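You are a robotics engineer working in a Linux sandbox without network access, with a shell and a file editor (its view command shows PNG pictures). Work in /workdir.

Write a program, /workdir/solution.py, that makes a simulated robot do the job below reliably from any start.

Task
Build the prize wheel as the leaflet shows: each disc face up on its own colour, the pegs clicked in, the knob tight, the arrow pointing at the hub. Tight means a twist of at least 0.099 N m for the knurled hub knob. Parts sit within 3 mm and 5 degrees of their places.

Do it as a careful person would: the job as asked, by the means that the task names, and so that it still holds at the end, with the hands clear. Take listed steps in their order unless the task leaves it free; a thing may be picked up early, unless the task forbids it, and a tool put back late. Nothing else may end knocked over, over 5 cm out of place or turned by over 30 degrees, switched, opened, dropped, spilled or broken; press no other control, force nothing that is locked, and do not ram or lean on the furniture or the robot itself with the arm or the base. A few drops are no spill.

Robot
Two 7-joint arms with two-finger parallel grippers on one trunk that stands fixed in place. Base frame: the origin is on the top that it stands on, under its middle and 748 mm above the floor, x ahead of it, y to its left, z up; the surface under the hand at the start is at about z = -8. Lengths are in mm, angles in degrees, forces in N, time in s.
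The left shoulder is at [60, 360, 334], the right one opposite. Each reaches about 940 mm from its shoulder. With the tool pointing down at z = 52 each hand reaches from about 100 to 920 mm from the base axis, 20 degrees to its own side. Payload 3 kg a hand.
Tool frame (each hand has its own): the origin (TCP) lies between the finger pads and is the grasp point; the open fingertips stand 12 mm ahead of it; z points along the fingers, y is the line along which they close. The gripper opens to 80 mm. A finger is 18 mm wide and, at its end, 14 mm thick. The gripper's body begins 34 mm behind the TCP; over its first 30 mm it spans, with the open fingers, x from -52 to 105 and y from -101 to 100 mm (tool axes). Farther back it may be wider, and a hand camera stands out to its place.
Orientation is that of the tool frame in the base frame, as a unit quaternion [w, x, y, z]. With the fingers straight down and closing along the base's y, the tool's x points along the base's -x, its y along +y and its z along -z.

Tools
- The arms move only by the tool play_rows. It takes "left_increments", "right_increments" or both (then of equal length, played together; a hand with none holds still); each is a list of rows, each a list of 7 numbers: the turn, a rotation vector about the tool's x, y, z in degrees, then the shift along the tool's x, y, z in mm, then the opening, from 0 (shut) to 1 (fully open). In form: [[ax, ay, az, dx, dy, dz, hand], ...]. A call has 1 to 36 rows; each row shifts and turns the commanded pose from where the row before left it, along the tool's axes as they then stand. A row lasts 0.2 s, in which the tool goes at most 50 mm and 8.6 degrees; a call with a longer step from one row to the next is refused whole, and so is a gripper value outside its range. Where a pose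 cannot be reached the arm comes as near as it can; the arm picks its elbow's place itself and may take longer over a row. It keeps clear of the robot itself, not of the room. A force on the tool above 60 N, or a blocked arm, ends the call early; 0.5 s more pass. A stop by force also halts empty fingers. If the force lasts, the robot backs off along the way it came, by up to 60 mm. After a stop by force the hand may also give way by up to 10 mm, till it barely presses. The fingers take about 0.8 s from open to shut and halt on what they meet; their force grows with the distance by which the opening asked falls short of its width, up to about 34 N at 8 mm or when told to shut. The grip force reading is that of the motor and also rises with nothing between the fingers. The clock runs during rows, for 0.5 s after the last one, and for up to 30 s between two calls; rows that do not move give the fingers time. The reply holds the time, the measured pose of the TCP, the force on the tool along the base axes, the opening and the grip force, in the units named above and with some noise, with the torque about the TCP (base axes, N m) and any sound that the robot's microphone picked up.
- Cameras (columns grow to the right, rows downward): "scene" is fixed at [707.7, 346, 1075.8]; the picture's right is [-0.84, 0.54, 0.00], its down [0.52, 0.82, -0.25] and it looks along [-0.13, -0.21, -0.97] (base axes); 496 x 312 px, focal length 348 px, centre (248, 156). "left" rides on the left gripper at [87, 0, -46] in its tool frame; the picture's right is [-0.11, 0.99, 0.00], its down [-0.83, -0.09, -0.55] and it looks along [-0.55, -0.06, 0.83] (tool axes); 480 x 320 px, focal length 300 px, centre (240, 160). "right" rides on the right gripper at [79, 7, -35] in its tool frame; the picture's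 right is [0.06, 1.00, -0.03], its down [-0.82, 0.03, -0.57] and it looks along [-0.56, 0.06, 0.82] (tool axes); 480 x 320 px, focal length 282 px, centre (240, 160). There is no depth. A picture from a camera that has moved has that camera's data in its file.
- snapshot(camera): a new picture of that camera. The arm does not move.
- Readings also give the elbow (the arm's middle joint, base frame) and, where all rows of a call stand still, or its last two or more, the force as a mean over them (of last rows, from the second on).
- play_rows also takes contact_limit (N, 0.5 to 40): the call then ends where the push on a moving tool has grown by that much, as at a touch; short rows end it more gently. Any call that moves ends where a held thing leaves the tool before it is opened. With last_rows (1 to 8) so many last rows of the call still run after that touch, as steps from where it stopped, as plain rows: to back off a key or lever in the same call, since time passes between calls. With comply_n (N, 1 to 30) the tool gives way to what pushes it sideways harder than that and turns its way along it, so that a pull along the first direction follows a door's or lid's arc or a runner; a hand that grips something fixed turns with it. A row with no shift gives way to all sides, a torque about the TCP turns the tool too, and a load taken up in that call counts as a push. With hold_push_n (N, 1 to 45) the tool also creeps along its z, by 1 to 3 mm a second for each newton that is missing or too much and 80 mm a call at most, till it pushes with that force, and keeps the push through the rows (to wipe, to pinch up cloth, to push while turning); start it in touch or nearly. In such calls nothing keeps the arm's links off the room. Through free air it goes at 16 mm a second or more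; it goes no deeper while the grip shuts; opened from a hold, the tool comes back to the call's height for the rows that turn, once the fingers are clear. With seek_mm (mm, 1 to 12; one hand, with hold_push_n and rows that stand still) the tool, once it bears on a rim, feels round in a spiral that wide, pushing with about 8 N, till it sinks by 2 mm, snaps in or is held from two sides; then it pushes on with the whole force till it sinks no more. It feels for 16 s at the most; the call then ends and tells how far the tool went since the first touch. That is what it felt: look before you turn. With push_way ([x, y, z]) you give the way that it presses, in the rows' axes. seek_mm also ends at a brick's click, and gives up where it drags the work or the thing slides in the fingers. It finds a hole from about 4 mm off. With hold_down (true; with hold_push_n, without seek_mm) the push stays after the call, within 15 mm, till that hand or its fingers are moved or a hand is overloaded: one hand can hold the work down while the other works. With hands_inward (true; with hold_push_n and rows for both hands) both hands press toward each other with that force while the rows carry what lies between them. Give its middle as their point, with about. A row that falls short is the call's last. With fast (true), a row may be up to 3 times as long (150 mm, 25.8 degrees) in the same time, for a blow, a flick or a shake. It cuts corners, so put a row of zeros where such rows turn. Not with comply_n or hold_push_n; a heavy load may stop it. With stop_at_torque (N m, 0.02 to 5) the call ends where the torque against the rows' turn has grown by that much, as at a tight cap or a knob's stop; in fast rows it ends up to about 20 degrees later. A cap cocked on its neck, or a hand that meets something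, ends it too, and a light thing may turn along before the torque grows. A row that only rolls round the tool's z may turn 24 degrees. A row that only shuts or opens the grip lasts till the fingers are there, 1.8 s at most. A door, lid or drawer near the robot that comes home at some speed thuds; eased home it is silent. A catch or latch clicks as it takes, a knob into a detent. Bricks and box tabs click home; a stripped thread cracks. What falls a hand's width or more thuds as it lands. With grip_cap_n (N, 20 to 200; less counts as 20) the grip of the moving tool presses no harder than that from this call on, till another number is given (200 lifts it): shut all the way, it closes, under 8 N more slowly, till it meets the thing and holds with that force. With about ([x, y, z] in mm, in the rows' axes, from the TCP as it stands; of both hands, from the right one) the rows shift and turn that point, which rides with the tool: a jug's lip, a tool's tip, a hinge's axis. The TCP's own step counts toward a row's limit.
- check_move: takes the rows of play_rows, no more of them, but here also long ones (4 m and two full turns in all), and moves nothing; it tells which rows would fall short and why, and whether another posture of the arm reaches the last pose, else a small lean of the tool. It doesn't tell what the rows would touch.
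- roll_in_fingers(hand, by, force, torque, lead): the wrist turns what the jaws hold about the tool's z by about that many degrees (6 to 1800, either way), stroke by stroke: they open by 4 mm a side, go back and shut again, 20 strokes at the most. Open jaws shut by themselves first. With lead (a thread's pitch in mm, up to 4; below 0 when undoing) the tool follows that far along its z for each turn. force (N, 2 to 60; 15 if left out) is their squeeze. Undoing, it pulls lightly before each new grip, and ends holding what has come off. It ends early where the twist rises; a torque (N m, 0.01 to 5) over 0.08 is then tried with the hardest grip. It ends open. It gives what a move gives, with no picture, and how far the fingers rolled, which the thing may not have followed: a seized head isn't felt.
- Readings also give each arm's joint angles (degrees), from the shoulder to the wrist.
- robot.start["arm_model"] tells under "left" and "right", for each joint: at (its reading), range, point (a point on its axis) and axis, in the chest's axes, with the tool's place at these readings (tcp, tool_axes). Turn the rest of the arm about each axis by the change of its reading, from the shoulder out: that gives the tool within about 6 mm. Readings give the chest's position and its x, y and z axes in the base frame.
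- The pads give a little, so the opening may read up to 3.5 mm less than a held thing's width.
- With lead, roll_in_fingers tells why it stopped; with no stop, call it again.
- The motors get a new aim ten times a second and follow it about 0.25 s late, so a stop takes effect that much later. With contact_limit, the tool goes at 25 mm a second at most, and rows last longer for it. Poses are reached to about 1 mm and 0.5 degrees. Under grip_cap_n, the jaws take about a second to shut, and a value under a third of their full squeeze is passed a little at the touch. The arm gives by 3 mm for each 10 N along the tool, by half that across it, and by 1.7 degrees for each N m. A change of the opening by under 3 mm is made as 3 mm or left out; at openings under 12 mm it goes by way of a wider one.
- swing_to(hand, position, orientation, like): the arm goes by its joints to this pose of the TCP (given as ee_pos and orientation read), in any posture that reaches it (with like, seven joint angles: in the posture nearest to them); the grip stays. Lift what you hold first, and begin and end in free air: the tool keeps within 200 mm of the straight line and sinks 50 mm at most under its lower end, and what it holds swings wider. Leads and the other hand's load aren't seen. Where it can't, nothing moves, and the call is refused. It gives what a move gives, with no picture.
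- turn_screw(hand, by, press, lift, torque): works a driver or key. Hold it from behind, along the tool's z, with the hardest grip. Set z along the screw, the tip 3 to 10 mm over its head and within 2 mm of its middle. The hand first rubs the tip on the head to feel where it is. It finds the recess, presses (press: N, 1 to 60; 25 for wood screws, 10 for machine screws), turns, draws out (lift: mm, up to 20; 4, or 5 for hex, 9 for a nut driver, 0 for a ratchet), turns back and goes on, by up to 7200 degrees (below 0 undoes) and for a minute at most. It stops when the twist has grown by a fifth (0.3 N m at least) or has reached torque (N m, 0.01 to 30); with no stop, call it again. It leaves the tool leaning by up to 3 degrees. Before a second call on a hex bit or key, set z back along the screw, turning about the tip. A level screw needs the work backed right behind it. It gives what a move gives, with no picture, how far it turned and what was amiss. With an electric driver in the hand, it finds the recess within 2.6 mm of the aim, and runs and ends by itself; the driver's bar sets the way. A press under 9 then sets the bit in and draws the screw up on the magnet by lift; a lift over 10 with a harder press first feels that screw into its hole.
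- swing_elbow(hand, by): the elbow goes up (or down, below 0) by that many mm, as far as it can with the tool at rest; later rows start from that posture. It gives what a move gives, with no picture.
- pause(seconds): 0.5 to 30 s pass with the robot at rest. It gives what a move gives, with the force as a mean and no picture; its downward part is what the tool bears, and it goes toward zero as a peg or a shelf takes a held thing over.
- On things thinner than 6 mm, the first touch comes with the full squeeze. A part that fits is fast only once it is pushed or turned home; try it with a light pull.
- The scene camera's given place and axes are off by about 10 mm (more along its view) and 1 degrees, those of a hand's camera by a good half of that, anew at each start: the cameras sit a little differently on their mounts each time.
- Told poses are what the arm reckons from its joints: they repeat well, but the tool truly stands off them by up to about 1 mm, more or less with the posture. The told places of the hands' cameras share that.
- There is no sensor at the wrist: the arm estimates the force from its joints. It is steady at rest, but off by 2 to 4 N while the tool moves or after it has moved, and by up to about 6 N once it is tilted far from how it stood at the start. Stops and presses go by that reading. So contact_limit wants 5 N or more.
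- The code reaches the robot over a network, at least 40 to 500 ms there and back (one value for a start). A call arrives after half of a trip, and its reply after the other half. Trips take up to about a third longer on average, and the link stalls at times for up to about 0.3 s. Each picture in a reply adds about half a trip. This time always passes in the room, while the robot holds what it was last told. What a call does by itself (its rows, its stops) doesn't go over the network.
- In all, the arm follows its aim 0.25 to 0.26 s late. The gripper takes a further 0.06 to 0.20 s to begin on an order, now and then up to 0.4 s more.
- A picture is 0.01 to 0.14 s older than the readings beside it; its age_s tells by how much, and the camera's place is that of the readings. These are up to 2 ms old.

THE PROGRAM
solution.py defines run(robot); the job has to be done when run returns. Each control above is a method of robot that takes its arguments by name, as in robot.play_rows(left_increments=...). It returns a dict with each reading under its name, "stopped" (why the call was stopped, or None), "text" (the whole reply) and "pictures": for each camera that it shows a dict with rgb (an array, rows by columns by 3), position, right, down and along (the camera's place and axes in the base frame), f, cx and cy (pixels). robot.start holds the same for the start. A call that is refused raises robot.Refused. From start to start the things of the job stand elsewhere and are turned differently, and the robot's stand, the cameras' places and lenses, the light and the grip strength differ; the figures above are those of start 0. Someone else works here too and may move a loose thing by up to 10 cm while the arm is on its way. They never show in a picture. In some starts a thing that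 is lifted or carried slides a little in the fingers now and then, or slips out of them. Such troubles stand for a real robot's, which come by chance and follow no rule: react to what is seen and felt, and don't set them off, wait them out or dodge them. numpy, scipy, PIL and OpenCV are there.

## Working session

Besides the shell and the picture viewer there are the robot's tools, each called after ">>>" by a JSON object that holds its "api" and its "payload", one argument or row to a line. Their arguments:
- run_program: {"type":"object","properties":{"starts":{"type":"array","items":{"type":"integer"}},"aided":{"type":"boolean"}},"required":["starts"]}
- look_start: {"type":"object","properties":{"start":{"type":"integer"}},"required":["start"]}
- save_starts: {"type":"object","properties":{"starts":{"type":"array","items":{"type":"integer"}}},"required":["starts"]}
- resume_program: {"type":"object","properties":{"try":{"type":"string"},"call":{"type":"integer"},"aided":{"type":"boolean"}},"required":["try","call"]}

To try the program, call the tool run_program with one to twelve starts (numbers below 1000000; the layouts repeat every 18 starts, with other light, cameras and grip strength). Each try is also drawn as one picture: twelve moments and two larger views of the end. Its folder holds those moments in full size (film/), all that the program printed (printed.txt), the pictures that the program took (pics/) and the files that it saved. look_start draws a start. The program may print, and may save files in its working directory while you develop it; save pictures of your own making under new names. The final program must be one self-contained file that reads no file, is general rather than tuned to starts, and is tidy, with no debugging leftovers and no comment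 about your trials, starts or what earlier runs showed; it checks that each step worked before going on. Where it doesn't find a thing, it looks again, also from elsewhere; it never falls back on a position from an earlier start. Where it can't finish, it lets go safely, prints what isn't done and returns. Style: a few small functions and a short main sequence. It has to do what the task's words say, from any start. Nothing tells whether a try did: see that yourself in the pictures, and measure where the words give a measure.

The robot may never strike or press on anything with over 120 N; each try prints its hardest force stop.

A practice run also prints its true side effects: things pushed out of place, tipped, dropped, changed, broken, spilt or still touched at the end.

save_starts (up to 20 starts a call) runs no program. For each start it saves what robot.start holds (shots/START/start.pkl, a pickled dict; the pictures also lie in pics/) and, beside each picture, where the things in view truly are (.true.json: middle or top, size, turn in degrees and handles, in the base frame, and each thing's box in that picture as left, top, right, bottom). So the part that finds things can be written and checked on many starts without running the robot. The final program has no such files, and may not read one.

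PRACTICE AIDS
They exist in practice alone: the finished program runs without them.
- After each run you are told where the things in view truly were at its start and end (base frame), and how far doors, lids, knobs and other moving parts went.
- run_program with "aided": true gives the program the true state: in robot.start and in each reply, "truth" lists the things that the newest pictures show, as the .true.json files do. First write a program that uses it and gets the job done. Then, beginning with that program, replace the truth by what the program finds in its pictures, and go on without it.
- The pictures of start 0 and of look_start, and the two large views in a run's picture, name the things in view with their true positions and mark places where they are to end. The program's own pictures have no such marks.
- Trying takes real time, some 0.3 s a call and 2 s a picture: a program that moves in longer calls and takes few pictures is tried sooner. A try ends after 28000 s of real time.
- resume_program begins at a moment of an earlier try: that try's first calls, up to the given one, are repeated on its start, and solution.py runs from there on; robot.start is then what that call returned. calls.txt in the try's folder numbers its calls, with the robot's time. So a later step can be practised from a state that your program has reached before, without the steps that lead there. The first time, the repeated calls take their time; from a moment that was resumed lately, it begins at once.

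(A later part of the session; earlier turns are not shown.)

```bash
cd /workdir && cat src/a_geom.py src/b_kin.py src/c_parts.py
```

```text
import contextlib
import functools
import itertools
from dataclasses import dataclass, replace

import cv2
import numpy as np
from scipy import ndimage
from scipy.optimize import linear_sum_assignment
from scipy.spatial.transform import Rotation

X, Y, Z = np.eye(3)


class Mishap(Exception):
    """Something went wrong that another try may put right."""


class Slip(Mishap):
    """The held thing left its place between the fingers."""


def expect(condition, otherwise):
    if not condition:
        raise Mishap(otherwise)


# ---------------------------------------------------------------- geometry

def unit(v):
    return v / (np.linalg.norm(v, axis=-1, keepdims=True) + 1e-12)


def shift(*offset):
    """Poses are 4 x 4 matrices; this one only shifts."""
    pose = np.eye(4)
    pose[:3, 3] = np.hstack(offset)
    return pose


def turn(degrees):
    """The pose that only turns, by a rotation vector."""
    pose = np.eye(4)
    pose[:3, :3] = cv2.Rodrigues(np.radians(np.asarray(degrees, float)))[0]
    return pose


def turn_of(pose):
    return Rotation.from_matrix(pose[:3, :3]).as_rotvec(degrees=True)


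def inverse(pose):
    return np.linalg.inv(pose)


def moved(pose, points):
    return np.asarray(points) @ pose[:3, :3].T + pose[:3, 3]


def polar(radius, degrees):
    angle = np.radians(degrees)
    return np.stack([radius * np.cos(angle), radius * np.sin(angle)], -1)


def bearing_of(v):
    return np.degrees(np.arctan2(v[1], v[0]))


def wrapped(degrees):
    return (degrees + 180) % 360 - 180


def at_height(xy, z):
    xy = np.asarray(xy, float)
    return np.concatenate([xy, 0 * xy[..., :1] + z], -1)


class Circle:
    def __init__(self, radius, centre=(0, 0)):
        self.radius, self.centre = radius, np.array(centre, float)

    def distance(self, xy):
        return np.hypot(xy[..., 0] - self.centre[0], xy[..., 1] - self.centre[1]) - self.radius

    def rim(self, gap):
        """Points round the outline, and the outward normals there."""
        normal = polar(1, np.linspace(0, 360, int(2 * np.pi * self.radius / gap) + 2, endpoint=False))
        return self.centre + self.radius * normal, normal

    def corners(self, eye):
        """Where an upright wall on this outline shows an upright edge to the eye."""
        away = eye - self.centre
        spread = np.degrees(np.arccos(min(1, self.radius / (np.linalg.norm(away) + 1e-9))))
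        normal = polar(1, bearing_of(away) + np.array([-spread, spread]))
        return self.centre + self.radius * normal, normal


class Polygon:
    def __init__(self, points):
        self.points = np.array(points, float)
        self.sides = np.roll(self.points, -1, 0) - self.points
        self.normals = unit(self.sides)[:, ::-1] * [1, -1]

    def distance(self, xy):
        x, y = xy[..., :1] - self.points[:, 0], xy[..., 1:] - self.points[:, 1]
        dx, dy = self.sides.T
        along = np.clip((x * dx + y * dy) / (dx ** 2 + dy ** 2), 0, 1)
        gap = np.sqrt(((x - along * dx) ** 2 + (y - along * dy) ** 2).min(-1))
        crossings = (((y >= 0) != (y >= dy)) & ((x * dy - y * dx) * dy < 0)).sum(-1)
        return np.where(crossings % 2, -gap, gap)

    def rim(self, gap):
        ends = np.r_[0, np.cumsum(np.linalg.norm(self.sides, axis=1))]
        place = np.interp(np.arange(gap / 2, ends[-1], gap), ends, np.arange(len(ends)))
        side = place.astype(int)
        return self.points[side] + (place - side)[:, None] * self.sides[side], self.normals[side]

    def corners(self, eye):
        before = np.roll(self.normals, 1, 0)
        sharp = (before * self.normals).sum(1) < .3
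        return self.points[sharp], unit(before + self.normals)[sharp]


def square(side):
    return rectangle(-side / 2, side / 2, -side / 2, side / 2)


def rectangle(x0, x1, y0, y1):
    return Polygon([(x0, y0), (x1, y0), (x1, y1), (x0, y1)])


class Prism:
    """An upright piece of a part: an outline, maybe with a hole, between two heights.

    Its edges are looked for in pictures at points a gap apart; with no gap, they are not.
    Rough edges serve to find a thing, but not to measure it.
    """

    def __init__(self, outline, foot, top, hole=None, gap=None, rough=False):
        self.outline, self.foot, self.top, self.hole, self.gap, self.rough = outline, foot, top, hole, gap, rough

    def distance(self, points):
        flat = self.outline.distance(points[..., :2])
        if self.hole:
            flat = np.maximum(flat, -self.hole.distance(points[..., :2]))
        tall = np.maximum(self.foot - points[..., 2], points[..., 2] - self.top)
        return np.where(np.minimum(flat, tall) > 0, np.hypot(flat, tall), np.maximum(flat, tall))

    def skin(self, gap=6):
        """Points on its walls."""
        xy = np.vstack([self.outline.rim(gap)[0], self.outline.corners(1e3 * X[:2])[0]])
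        heights = np.linspace(self.foot, self.top, int(self.top - self.foot) // 20 + 2)
        return np.vstack([at_height(xy, z) for z in heights])

    def edges(self, eye):
        """Rows of point, tangent, outward direction and whether it is a contour to the eye."""
        rows = []
        for outline, sign in [(self.outline, 1)] + [(self.hole, -1)] * bool(self.hole):
            xy, normal = outline.rim(self.gap)
            wall_seen = ((eye[:2] - xy) * normal).sum(1) * sign > 0
            for z, up in (self.top, 1), (self.foot, -1):
                contour = wall_seen != ((eye[2] - z) * up > 0)
                rows.append(np.column_stack([at_height(xy, z), at_height(normal[:, ::-1] * [-1, 1], 0),
                                             at_height(sign * normal, up), contour]))
        heights = np.arange(self.foot + self.gap / 2, self.top, self.gap)
        for xy, normal in zip(*self.outline.corners(eye[:2])):
            rows.append(np.reshape([[*xy, z, 0, 0, 1, *normal, 0, True] for z in heights], (-1, 10)))
        return np.vstack(rows)


MARGIN = np.array([6, 6, 6, 4, 6, 6, 12])


class Joints:
    """One arm's kinematics, from the model that the robot gives."""

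    def __init__(self, model, chest):
        self.zero = np.array(model["at"])
        self.low, self.high = np.array(model["range"]).T
        self.points = moved(chest, model["point"])
        self.axes = unit(np.array(model["axis"]) @ chest[:3, :3].T)
        self.tool = chest @ shift(model["tcp"])
        self.tool[:3, :3] = chest[:3, :3] @ Rotation.from_matrix(np.transpose(model["tool_axes"])).as_matrix()

    def forward(self, angles):
        """The tool's pose, and each joint's place and axis."""
        pose, points, axes = np.eye(4), [], []
        for point, axis, angle in zip(self.points, self.axes, angles - self.zero):
            points.append(moved(pose, point))
            axes.append(pose[:3, :3] @ axis)
            step = turn(axis * angle)
            step[:3, 3] = point - step[:3, :3] @ point
            pose = pose @ step
        return pose @ self.tool, np.array(points), np.array(axes)

    def solve(self, goal, angles):
        """Joint angles near the given ones that reach the goal with the elbow up, or None."""
        angles = np.array(angles, float)
        for step in range(40):
            pose, points, axes = self.forward(angles)
            error = np.r_[(goal - pose)[:3, 3] / 5, turn_of(goal @ inverse(pose))]
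            if step > 3 and np.linalg.norm(error) < .1:
                return angles
            jacobian = np.c_[np.radians(np.cross(axes, pose[:3, 3] - points)) / 5, axes].T
            pull = np.clip(angles, self.low + 2 * MARGIN, self.high - 2 * MARGIN) - angles
            pull[2] -= .3 * angles[2] * (step < 12)
            change = pull + np.linalg.solve(jacobian.T @ jacobian + 1e-3 * np.eye(7), jacobian.T @ (error - jacobian @ pull))
            angles = np.clip(angles + change / max(1, abs(change).max() / 25), self.low + MARGIN, self.high - MARGIN)
        return None

    def strain(self, angles):
        """A cost that grows as joints near their limits and as the elbow swings aside."""
        if angles is None or abs(angles[4]) > 110:
            return np.inf
        return 4 * np.exp(-np.minimum(angles - self.low, self.high - angles) / MARGIN).sum() + abs(angles[2]) / 30


# ---------------------------------------------------------------- the kit

DOWN = turn(180 * Y)


def colour(rgb):
    soft = 120 * np.log(rgb + 20)
    return 3 * soft - 2 * soft.mean(-1, keepdims=True)


def whiteness(rgb):
    return rgb.min(-1, keepdims=True)


def darkness(rgb):
    return -rgb.max(-1, keepdims=True)


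def brassiness(rgb):
    return 150 * (rgb[..., :1] - rgb[..., 2:]) / (rgb[..., :1] + rgb[..., 2:] + 15)


def redness(rgb):
    return 150 * (rgb[..., :1] - rgb[..., 1:2]) / (rgb[..., :1] + rgb[..., 1:2] + 15)


def spun(step, full=360):
    return [turn(Z * angle) for angle in np.arange(0, full, step)]


def from_above(height, step=15, leans=(0,)):
    """Poses of the tool round an upright axis; leaning ones are raised so that the fingers reach no lower."""
    return [pose @ shift(0, 0, height + min(3, abs(lean) / 8)) @ turn(Y * lean) @ DOWN for pose in spun(step) for lean in leans]


def on_side(radius, middle, step):
    """Poses of a part that lies with its axis level."""
    return [shift(0, 0, radius) @ pose @ turn(90 * Y) @ shift(0, 0, -middle) for pose in spun(step)]


@dataclass(eq=False)
class Part:
    """A kind of thing at its nominal size.

    rests are the poses in which it can lie on a level top, falls those in which it may land besides. tone turns
    a picture into one in which the part's outline shows: a single channel in which the part is the brighter side, or colours.
    sure is the certainty from which a find counts. grips are the tool's poses that take it, across width.
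    Its colour is either pale or within hues.
    """
    name: str
    prisms: list
    rests: list = (np.eye(4),)
    tone: callable = colour
    sure: float = .2
    grips: list = ()
    width: float = 0
    falls: list = ()
    pale: bool = False
    hues: tuple = (-180, 180)

    def __post_init__(self):
        self.skin = np.vstack([prism.skin() for prism in self.prisms])
        shown = np.vstack([prism.skin() for prism in self.prisms if prism.gap])
        self.middle = (shown.min(0) + shown.max(0)) / 2
        self.radius = np.linalg.norm(self.skin, axis=1).max()


@dataclass(eq=False)
class Thing:
    """A part where it is. load holds the things that sit on it; score tells how surely it was found."""
    part: Part
    pose: np.ndarray
    size: float = 1
    load: tuple = ()
    hue: float = 0
    score: float = 0
    face_down: bool = False

    @property
    def place(self):
        return self.pose[:3, 3]

    @property
    def middle(self):
        return self.at(self.part.middle)

    @property
    def skin(self):
        return self.at(self.part.skin)

    @property
    def tilt(self):
        return np.degrees(np.arccos(np.clip(self.pose[2, 2], -1, 1)))

    @property
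    def lying(self):
        return abs(self.tilt - 90) < (50 if self.part in RODS else 30)

    def at(self, points):
        return moved(self.pose, self.size * np.asarray(points))

    def frame(self, pose):
        return self.pose @ shift((self.size - 1) * pose[:3, 3]) @ pose

    def fitting(self, part, pose):
        """A thing that sits on this one at the given pose."""
        return Thing(part, self.frame(pose), self.size)

    def local(self, points):
        return (points - self.place) @ self.pose[:3, :3] / self.size

    def after(self, motion):
        return replace(self, pose=motion @ self.pose, load=tuple(thing.after(motion) for thing in self.load))

    def flipped(self):
        return replace(self, pose=self.frame(shift(2 * self.part.middle * Z) @ DOWN))

    def twisted(self, yaws):
        return [self.after(self.pose @ turn(Z * yaw) @ inverse(self.pose)) for yaw in yaws]

    def distance(self, points):
        local = self.local(points)
        own = [self.size * prism.distance(local) for prism in self.part.prisms]
        return np.min(own + [thing.distance(points) for thing in self.load], 0)

    def edges(self, eye, fine):
        """The rows of Prism.edges that can be seen from there."""
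        prisms = [prism for prism in self.part.prisms if prism.rough and not fine]
        prisms = prisms or [prism for prism in self.part.prisms if prism.gap and not prism.rough]
        rows = np.vstack([prism.edges(self.local(eye)) for prism in prisms])
        if self.part.tone is not colour:
            rows = rows[rows[:, 9] > 0]
        points = self.at(rows[:, :3])[:, None]
        rays = points + unit(eye - points) * np.geomspace(.6, 50, 14)[:, None]
        return rows[self.distance(rays).min(1) > -.1]


RINGS = polar(64, np.arange(0, 360, 60))
SOCKETS = polar(94, np.arange(30, 360, 60))
SPOKE = rectangle(20, 85, -.8, .8).points
CORNER = np.array([98., 98.])
ARROW_SIDE = np.vstack([(54.5, .3), polar(13, np.linspace(46, 142, 6)), (-35.7, 13)])

STAND = Part("stand", [Prism(square(240), -18, 0, gap=8), Prism(Circle(6), 0, 57), Prism(Circle(17, CORNER), 0, 12)],
             [shift(0, 0, 18) @ pose for pose in spun(2.5, 90)], darkness)
SPINDLE = Part("spindle", [Prism(Circle(6), 13, 48, gap=2), Prism(Circle(3.7), 48, 57, gap=1)], sure=.15)
MORTISE = Part("post's socket", [Prism(Circle(17), 0, 12, square(16.6), gap=2)], spun(10, 90))
BOARD = Part("board", [Prism(rectangle(-160, 160, -120, 120), 0, 12, gap=10)], spun(2, 180), sure=.1)
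HOLDER = Part("peg holder", [Prism(Circle(8.5), 0, 8.6, Circle(3.5), gap=2)])
WHEEL = Part("wheel", [Prism(Circle(105), -8, 0), Prism(Circle(17), 0, 28), Prism(Circle(103.8), -.01, 0, Circle(100.9), gap=6)]
             + [Prism(Circle(25.7, xy), 0, 4, Circle(22.7, xy), gap=7, rough=True) for xy in RINGS]
             + [Prism(Circle(7.2, xy), 0, 8.4) for xy in SOCKETS]
             + [Prism(Polygon(SPOKE @ polar(1, angle + np.array([0, 90]))), -.01, 0, gap=5) for angle in range(30, 360, 60)],
             [shift(0, 0, 8) @ pose for pose in spun(5, 60)], whiteness, .25, from_above(20), 34,
             [way @ shift(100 * X) @ turn(Y * tilt) @ shift(-105, 0, 8) @ pose for tilt in (10, 22) for way in spun(45) for pose in spun(7.5, 60)])
BEARING = Part("bearing", [Prism(Circle(27), 0, 12, Circle(6.4), gap=3)], sure=.3,
               grips=from_above(15), width=54, falls=on_side(27, 6, 24), pale=True)
KNOB = Part("knob", [Prism(Circle(15.7), 0, 14, gap=2), Prism(Circle(12.6), 14, 17)], tone=brassiness, sure=.27,
            grips=from_above(14.5), width=31.4, falls=[shift(0, 0, 3)] + on_side(15.7, 7, 24), hues=(8, 55))
DISC = Part("disc", [Prism(Circle(21.8), 0, 14.5, gap=3)], sure=.3,
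            grips=from_above(17.5, 15, range(0, 49, 12)), width=43.6, falls=on_side(21.8, 7, 24))
PEG = Part("peg", [Prism(Circle(6), -9, 16, gap=1.6), Prism(Circle(2.5), -16.6, -9, gap=1.2)],
           [shift(0, 0, 17.3), shift(0, 0, 17) @ DOWN] + on_side(6, 0, 15),
           grips=from_above(13), width=12, pale=True)
POST = Part("post", [Prism(square(16), 0, 60, gap=4), Prism(square(10), 60, 74, gap=2.5)],
            spun(10, 90), sure=.12, grips=from_above(52, 90), width=16, falls=on_side(8, 37, 8), hues=(8, 45))
ARROW = Part("arrow", [Prism(Polygon(np.vstack([ARROW_SIDE, ARROW_SIDE[::-1] * [1, -1]])), 0, 12, square(10.5), gap=3.5)],
             spun(10), redness, width=26, hues=(-12, 12),
             grips=[spot @ grip for spot in (np.eye(4), turn(20 * Z), turn(-20 * Z), shift(31, 0, 2), shift(-30, 0, 2))
                    for grip in from_above(14, 180, range(0, 49, 12))])

RODS = PEG, POST
SEATS = {DISC: [shift(xy, 0) for xy in RINGS], PEG: [turn(Z * bearing_of(xy)) @ shift(94, 0, 17.4) for xy in SOCKETS]}
KNOB_SEAT, POST_SEAT, ARROW_SEAT = shift(0, 0, 28.7), shift(0, 0, .5), shift(0, 0, 60)
```

```bash
cd /workdir && cat src/d_vision.py src/e_hand.py
```

```text
# ---------------------------------------------------------------- vision

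class Lens:
    """How a hand's camera truly sits, against where it is told to be."""
    error = np.eye(4)


def camera_pose(picture):
    pose = shift(picture["position"])
    pose[:3, :3] = Rotation.from_matrix(np.c_[picture["right"], picture["down"], picture["along"]]).as_matrix()
    return pose


class View:
    """A picture from a hand's camera. blockers are clouds of points that stand in its way."""

    def __init__(self, picture, told, lens, blockers):
        self.rgb = picture["rgb"].astype(np.float32)
        self.told, self.lens, self.focal = told, lens, picture["f"]
        self.intrinsics = np.array([[self.focal, 0, picture["cx"] - .5], [0, self.focal, picture["cy"] - .5], Z])
        self.free = np.zeros(self.rgb.shape[:2], np.float32)
        self.free[3:-3, 3:-3] = 1
        for cloud in blockers:
            hull = cv2.convexHull(self.pixels(cloud).astype(np.int32))
            cv2.fillConvexPoly(self.free, hull, 0)
            cv2.polylines(self.free, [hull], True, 0, 9)

    @property
    def pose(self):
        return self.told @ self.lens.error

    def pixels(self, points, change=np.eye(4)):
        matrix = self.intrinsics @ inverse(self.pose @ change)[:3]
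        return cv2.perspectiveTransform(points.reshape(1, -1, 3), matrix).reshape(*points.shape[:-1], 2)

    def outline(self, thing, fine=False):
        """Points on the thing's edges in sight, their pixels, the outward normals there, and their weights."""
        rows = thing.edges(self.pose[:3, 3], fine)
        pixels, along, out = (self.pixels(thing.at(rows[:, :3] + .1 * step)) for step in (0, rows[:, 3:6], rows[:, 6:9]))
        normals = unit(along - pixels)[:, ::-1] * [1, -1]
        normals *= np.sign(((out - pixels) * normals).sum(1, keepdims=True))
        return rows[:, :3], pixels, normals, np.linalg.norm(along - pixels, axis=1) * (CREASE + (1 - CREASE) * rows[:, 9])

    @functools.lru_cache(32)
    def toned(self, tone):
        return blurred(tone(self.rgb), .6)

    @functools.lru_cache(64)
    def field(self, tone, blur):
        """For each pixel: how a sharp edge there runs, whatever its contrast, and whether it is in sight."""
        down, right = np.gradient(blurred(self.toned(tone), .7) - blurred(self.toned(tone), 4), axis=(0, 1))
        slope = (right + 1j * down).astype(np.complex64)
        run = (slope * (slope if tone is colour else -abs(slope))).mean(-1)
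        field = blurred(np.dstack([run.real, run.imag, (abs(slope) ** 2).mean(-1)]), blur)
        field[..., 2] = ndimage.maximum_filter(field[..., 2], int(2 * blur) * 2 + 3) + FAINT / blur
        return field * (self.free / field[..., 2])[..., None]


FAINT, CREASE, RING, EMBLEM = 8, .5, .7, 72


def blurred(image, spread):
    return cv2.GaussianBlur(image, (0, 0), spread).reshape(image.shape)


def sample(image, pixels):
    flat = pixels.reshape(-1, pixels.shape[-2], 2).astype(np.float32)
    return cv2.remap(image, flat, None, cv2.INTER_LINEAR).reshape(*pixels.shape[:-1], -1)


def support(thing, views, offsets=np.zeros(3), blur=0):
    """The share of the thing's edges that the views bear out, if it is shifted by each offset; blur is in mm."""
    total = count = full = 0
    for view in views:
        points, _, normals, weights = view.outline(thing, fine=not blur)
        run = weights * (normals @ [1, 1j]) ** (2 if thing.part.tone is colour else 1)
        spread = np.clip(round(blur * view.focal / np.linalg.norm(view.pose[:3, 3] - thing.place)), .7, 6)
        shifted = (np.tile(offsets, len(points)) + thing.at(points).ravel()).reshape(*offsets.shape[:-1], -1, 3)
        field = sample(view.field(thing.part.tone, spread), view.pixels(shifted)).reshape(*offsets.shape[:-1], -1)
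        total = total + field @ np.c_[run.real, run.imag, 0 * run.real].astype(np.float32).ravel()
        count, full = count + field[..., 2::3] @ weights, max(full, min(weights.sum(), 130 * np.median(weights)))
    return total / (np.maximum(count, .6 * full) + .1 * full)


def certainty(thing, views):
    """The thing's support, less what any long straight edge would give it."""
    scores = support(thing, views, np.vstack([np.zeros(3), at_height(polar(16, np.arange(0, 360, 6)), 0)]))
    return scores[0] - RING * max(0, np.minimum(scores[1:31], scores[31:]).max())


def search(guesses, views, reach, step):
    """Shift each guess over a level grid; gives the support and the thing wherever it peaks, the best first."""
    grid = np.arange(-(reach // step), reach // step + 1) * step
    offsets = at_height(np.stack(np.meshgrid(grid, grid), -1), 0)
    found = []
    for guess in guesses:
        seeing = [view for view in views if sample(view.free, view.pixels(guess.place + offsets)).any()]
        if seeing:
            scores = support(guess, seeing, offsets, step / 2)
            peaks = (scores == ndimage.maximum_filter(scores, 5)) & (scores > max(.12, .7 * scores.max()))
            found += [(score, guess.after(shift(offset))) for score, offset in zip(scores[peaks], offsets[peaks])]
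    return sorted(found, key=lambda pair: -pair[0])


def apart(found, gap, rivals=1):
    """Of things that stand closer together than the gap, keep only the first few."""
    kept = []
    for score, thing in found:
        if sum(np.linalg.norm((thing.middle - other.middle)[:2]) < gap for other in kept) < rivals:
            kept.append(thing)
            yield score, thing


def match(thing, view, width):
    """Pair the thing's edges with the picture's edges up to width pixels from them."""
    points, pixels, normals, _ = view.outline(thing, fine=width < 4)
    steps = np.arange(-width - 1.25, width + 1.3, .25)
    across = pixels[:, None] + normals[:, None] * steps[:, None]
    tone = view.toned(thing.part.tone)
    profile = np.mean([sample(tone, across + k * normals[:, None, ::-1] * [1, -1]) for k in (-1, 0, 1)], 0)
    fall = ndimage.uniform_filter1d(profile[:, :-6] - profile[:, 6:], 3, 1)
    fall = np.sqrt((fall ** 2).mean(-1)) if thing.part.tone is colour else fall[..., 0]
    steps, before, here, after = steps[4:-4], fall[:, :-2], fall[:, 1:-1], fall[:, 2:]
    peaks = here * (here >= before) * (here > after)
    best = np.arange(len(points)), (peaks * np.exp(-(steps / width) ** 2)).argmax(1)
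    offset = steps[best[1]] + .125 * (after - before)[best] / np.maximum((2 * here - before - after)[best], 1e-6)
    good = (peaks[best] > 2.5) & (sample(view.free, across).min((1, 2)) > .5)
    return view, points[good], (pixels + normals * offset[:, None])[good], normals[good]


def adjust(thing, matches, slack, tolerance):
    """Move the thing onto its matched edges.

    slack tells how far each of these is likely to be off: x, y, z (mm), the turns about them (degrees)
    and, if given, the size (percent) and the same six of the camera.
    """
    matches = [entry for entry in matches if len(entry[1])]
    if not matches:
        return thing
    slack = np.r_[slack, np.zeros(13 - len(slack)), .5]
    free = np.flatnonzero(slack)

    def changed(values):
        d = np.zeros(14)
        d[free] = values * slack[free]
        new = thing.after(shift(thing.place + d[:3]) @ turn(d[3:6]) @ shift(-thing.place))
        return replace(new, size=thing.size * (1 + d[6] / 100)), shift(d[7:10]) @ turn(d[10:13]), d[13]

    def misses(values):
        new, camera, swell = changed(values)
        return np.concatenate([((view.pixels(new.at(points), camera) - pixels) * normals).sum(1) + swell
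                               for view, points, pixels, normals in matches])

    values, steps = np.zeros(len(free)), np.eye(len(free))
    for _ in range(2):
        miss = misses(values)
        slopes = np.array([misses(values + 1e-3 * step) - miss for step in steps]) / 1e-3
        miss -= values @ slopes
        for _ in range(6):
            weighted = slopes / (tolerance ** 2 + (miss + values @ slopes) ** 2) * .5
            values = -np.linalg.solve(weighted @ slopes.T + steps, weighted @ miss)
    new, camera, _ = changed(values)
    lens = matches[0][0].lens
    lens.error = lens.error @ camera
    return new


def fit(thing, views, slack, widths=(5, 4, 3, 2, 1.5)):
    for width in widths:
        thing = adjust(thing, [match(thing, view, width) for view in views], slack, width / 3)
    return thing


def best_fit(starts, views, slack):
    return max((fit(start, views, slack) for start in starts), key=lambda thing: support(thing, views))


def resting(part, size, places, more=()):
    return [Thing(part, shift(place), size).fitting(part, rest) for place in places for rest in (*part.rests, *more)]


def hunt(guesses, views, reach, step, slack, tries=3):
    """Search round the guesses and fit the best finds; gives them as search does, but with their certainty."""
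    found = (pair for pair in search(guesses, views, reach, step) if has_its_colour(pair[1], views))
    fitted = [fit(thing, views, slack) for _, thing in itertools.islice(apart(found, 18, 3), tries)]
    return list(apart(sorted([(certainty(thing, views), thing) for thing in fitted], key=lambda pair: -pair[0]), 11))


def along_sight(view, point, shifts):
    return [point + unit(point - view.pose[:3, 3]) * by for by in shifts]


def calibrate(wheel, views, height_slack, size_slack):
    """Find how the camera sits on its hand from views of the wheel, and with it the wheel's true pose."""
    matches = []
    for view in views:
        guesses = [wheel.after(shift(place - wheel.place)) for place in along_sight(view, wheel.place, range(-60, 61, 6))]
        for _, guess in search(guesses, [view], 36, 3)[:1]:
            alone = fit(guess, [view], (9, 9, 9, 2, 2, 3))
            matches += [match(alone, view, 2)] * bool(support(alone, [view]) > .3)
    expect(len(matches) >= 3, "the wheel is not seen well")
    slack = (20, 20, height_slack, 0, 0, 3, size_slack, 8, 8, 15, .7, .7, .7)
    for tolerance in 20, 3, 1:
        wheel = adjust(wheel, matches, slack, tolerance)
    return fit(wheel, views, slack, (3, 2, 2, 1.5))


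def colours_at(points, views):
    return np.vstack([sample(view.rgb, view.pixels(points))[sample(view.free, view.pixels(points))[:, 0] > .5] for view in views])


def hue_at(points, views):
    """The hue there, in linear light so that glare leaves it alone."""
    colours = colours_at(points, views) ** 2.2
    return bearing_of(np.median(unit(colours @ polar(1, np.array([0, 120, 240]))), 0)) if len(colours) else np.nan


def has_its_colour(thing, views):
    points = .6 * thing.at(thing.part.prisms[0].skin(3)) + .4 * thing.middle
    colours = colours_at(points, views)
    if thing.part.pale:
        return 2 * np.sum(colours.min(1) > .42 * colours.max(1) + 5) > len(colours)
    return thing.part.hues[0] <= hue_at(points, views) <= thing.part.hues[1]


def disc_hue(disc, views):
    return hue_at(disc.at(at_height(polar(19, np.arange(0, 360, 10)), 14.5)), views)


def field_hues(wheel, views):
    """The hues of the wheel's fields, from beside their rings."""
    spots = [np.vstack([polar(30, angle + np.arange(-15, 16, 5)), polar(95, angle + np.arange(-18, 19, 3))])
             for angle in range(0, 360, 60)]
    return np.array([hue_at(wheel.at(at_height(xy, 0)), views) for xy in spots])


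def emblem(disc, views):
    """How much the middle of the disc's upper face stands out from its border; only its front bears an emblem."""
    middle, border = (colours_at(disc.at(at_height(polar(radii, np.arange(0, 3600, 37)), 15)), views)
                      for radii in (np.linspace(1, 9, 98), 19))
    return np.percentile((middle - np.median(border, 0)).max(1), 75) if len(middle) and len(border) else 0


def is_face_down(thing, views):
    """A disc then shows no emblem, and the knob its hole; of one that stands on edge there is no telling."""
    if thing.part is KNOB:
        top = thing.middle + at_height(polar(np.linspace(0, 8, 98), np.arange(0, 3600, 37)), 8.5)
        shades = [np.percentile(colours_at(top, [view]).sum(1), (10, 80)) for view in views if len(colours_at(top, [view]))]
        return thing.lying or all(dark < .75 * light for dark, light in shades)
    return thing.lying or emblem(thing, views) < EMBLEM if thing.part is DISC else thing.tilt > 140


# ---------------------------------------------------------------- the hands

STILL = np.zeros(6)
FINGERTIP = 12
FINGER = np.array([(x, share * np.interp(z, (-22, -6), (25, 14)), z) for x in np.linspace(-9, 9, 5)
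                   for share in np.linspace(0, 1, 4) for z in (-34, -22, -14, -6, 2, 7, FINGERTIP)])


def raised(pose, by, up=Z):
    return shift(by * up) @ pose


def difference(pose, other):
    """How far apart two poses are, a degree counting as two millimetres."""
    return np.linalg.norm((pose - other)[:3] * [81, 81, 81, 1])


def likeness(pose, other):
    """How much two poses of the tool are the same, above all in where the fingers stand."""
    fingers_apart = np.linalg.norm((pose - other)[:3, 3]) + 30 * np.linalg.norm(np.cross(pose[:3, 1], other[:3, 1]))
    return 2 * np.exp(-fingers_apart / 15) + np.exp(-difference(pose, other) / 25)


def box(low, high, gap):
    return np.array(list(itertools.product(*(np.linspace(a, b, int((b - a) / gap) + 2) for a, b in zip(low, high)))))


def rows_through(poses, stride, spin):
    rows = []
    for start, end in zip(poses, poses[1:]):
        angles, offset = turn_of(inverse(start) @ end), (end - start)[:3, 3]
        count = int(np.ceil(max(np.linalg.norm(offset) / stride, np.linalg.norm(angles) / spin) - 1e-4))
        rows += [np.r_[angles, offset @ (start @ turn(angles * k / count))[:3, :3]] / count for k in range(count)]
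    return rows


class Hand:
    """An arm with its gripper and camera. held is the thing in its fingers, in the tool's frame."""

    def __init__(self, robot, side):
        self.robot, self.side, self.sign = robot, side, 1 if side == "left" else -1
        self.opening, self.held, self.heard, self.lens = 80, None, "", Lens()
        self.read(robot.start)
        self.mount = inverse(self.pose) @ camera_pose(robot.start["pictures"][side])
        self.joints = Joints(robot.start["arm_model"][side], shift(robot.start["chest position"]))

    def read(self, reply):
        self.pose = shift(reply[self.side + "_ee_pos"])
        self.pose[:3, :3] = Rotation.from_quat(np.roll(reply[self.side + "_orientation"], -1)).as_matrix()
        self.angles, self.force = np.array(reply[self.side + "_joint angles"]), np.array(reply[self.side + "_ft_force"])
        self.width = reply[self.side + "_gripper_width"]

    def call(self, control, **arguments):
        try:
            reply = getattr(self.robot, control)(**arguments)
        except self.robot.Refused as refusal:
            raise Mishap(str(refusal)) from None
        self.read(reply)
        self.heard += reply.get("heard") or ""
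        return reply

    def play(self, rows=(), **options):
        rows = rows or [STILL]
        for first in range(0, len(rows), 36):
            increments = [[*map(float, row), self.opening / 80] for row in rows[first:first + 36]]
            reply = self.call("play_rows", **{self.side + "_increments": increments}, **options)
            if self.held and (self.width < 3 or "left the tool" in (reply["stopped"] or "")):
                held = self.held
                self.open(0)
                self.held = held if self.width > 3 else None
                raise Slip(f"the {held.part.name} slipped {'in' if self.held else 'out of'} the fingers")
            if reply["stopped"]:
                break
        return reply

    @property
    def span(self):
        return self.width if self.held else self.opening

    def load(self):
        return [self.held.skin] if self.held else []

    def fingers(self, width):
        return [(FINGER + Y * width / 2) * [1, sign, 1] for sign in (1, -1)]

    def body(self):
        camera = (self.mount @ self.lens.error)[:3, 3]
        return np.vstack([box((-21, -101, -90), (21, 101, -34), 22), box((-52, -17, -80), (-20, 17, -44), 20),
                          box(camera - (11, 25, 35), camera + (25, 25, -2), 20), box((-50, -50, -280), (50, 50, -110), 60)])

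    def posture(self, goal):
        """The joint angles in which the arm best reaches the goal, or None."""
        seeds = [(-20 * self.sign, 10, 0, 120, 0, 50, wrist) for wrist in (-140, 40)]
        found = [angles for angles in (self.joints.solve(goal, seed) for seed in seeds) if angles is not None]
        return min(found, key=self.joints.strain, default=None)

    def unwind(self, height):
        """Rise to the height and bring the elbow back up."""
        pose = raised(self.pose, max(0, height - self.pose[2, 3]))
        angles = self.posture(pose)
        if angles is not None:
            self.move(pose, stride=50)
            with contextlib.suppress(Mishap):
                self.call("swing_to", hand=self.side, position=pose[:3, 3].tolist(), like=angles.tolist(),
                          orientation=np.roll(Rotation.from_matrix(pose[:3, :3]).as_quat(), 1).tolist())

    def path(self, goal):
        """Poses on the straight line to the goal that turn the way in which the joints can follow."""
        angles = self.posture(goal)
        expect(angles is not None, "a place is out of reach")
        count = int(max(np.linalg.norm((goal - self.pose)[:3, 3]) / 55, abs(angles - self.angles).max() / 15))
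        poses = []
        for share in np.linspace(0, 1, count + 2)[1:-1]:
            poses.append(self.joints.forward(self.angles + share * (angles - self.angles))[0])
            poses[-1][:3, 3] = (self.pose + share * (goal - self.pose))[:3, 3]
        return [self.pose, *poses, goal]

    def fly(self, path, heights):
        """Rise, follow the path no lower than the heights, and come down to its end."""
        above = [raised(pose, max(0, height - pose[2, 3])) for pose, height in zip(path, ndimage.maximum_filter1d(heights, 3))]
        legs = [path[0], above[0]], above, [above[-1], path[-1]]
        reply = self.play([row for leg in legs for row in rows_through(leg, 65, 22) + [STILL]] + [STILL], fast=True)
        expect(difference(self.pose, path[-1]) < 20, reply["stopped"] or "the arm fell short")

    def move(self, *poses, stride=25):
        self.play(rows_through([self.pose, *poses], stride, 8))

    def close_in(self, goal, up=Z):
        """Come down to the goal in short steps, each making up for most of what the last one missed."""
        self.move(raised(goal, 10.5, up), raised(goal, 8, up))
        for gap in 4, 0:
            miss = (goal - self.pose)[:3, 3] + gap * up
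            aim = shift(.7 * miss + .3 * (miss @ up) * up) @ self.pose
            self.move(raised(aim, 2.5, up), aim)

    def short_of(self, goal, up=Z):
        return (self.pose - goal)[:3, 3] @ up

    def feel_to(self, goal, up=Z):
        """Go straight down as far as the goal, or until something is touched."""
        self.play(rows_through([self.pose, raised(self.pose, -self.short_of(goal, up), up)], 2.5, 3), contact_limit=6)

    def ease_off(self, way=-Z):
        for _ in range(5):
            if self.force[2] > 7:
                self.move(raised(self.pose, .33 * self.force[2], -way))

    def seek(self, reach):
        self.play([STILL] * 7, hold_push_n=10, push_way=(-self.pose[2, :3]).tolist(), seek_mm=reach)
        self.ease_off()

    def click(self):
        """Press on until a snap is heard or the hand sinks too far; the push leans to the shoulder, as the arm gives outward."""
        way, start = unit(at_height((self.joints.points[1] - self.pose[:3, 3])[:2] / 3000, -1)), self.pose
        for _ in range(14):
            if "snap" not in self.heard and self.force[2] < 47 and self.short_of(start) > -9:
                self.move(raised(self.pose, 3, way))
        self.ease_off(way)

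    def open(self, width):
        self.opening, self.held = float(min(width, 80)), None
        self.play()

    def grip(self, thing):
        self.open(0)
        expect(self.width > 4, f"the fingers shut without the {thing.part.name}")
        held = thing.after(inverse(self.pose))
        self.held = held.flipped() if held.tilt < 55 else held
        self.held.pose[1, 3] = 0

    def snap(self):
        """A view past the fingers and what they hold, and the same view of the held thing in the tool's frame."""
        picture = self.robot.snapshot(camera=self.side)["pictures"][self.side]
        fingers = self.fingers(self.width)
        return (View(picture, camera_pose(picture), self.lens, [moved(self.pose, cloud) for cloud in fingers + self.load()]),
                View(picture, self.mount, self.lens, fingers))

    def viewpoint(self, target, distance, yaw, slant, roll):
        """The tool's pose in which its camera looks at the target."""
        camera = shift(target) @ turn(Z * yaw) @ turn(-Y * slant) @ shift(0, 0, distance) @ DOWN @ turn((90 + roll) * Z)
        return camera @ inverse(self.mount @ self.lens.error)
```

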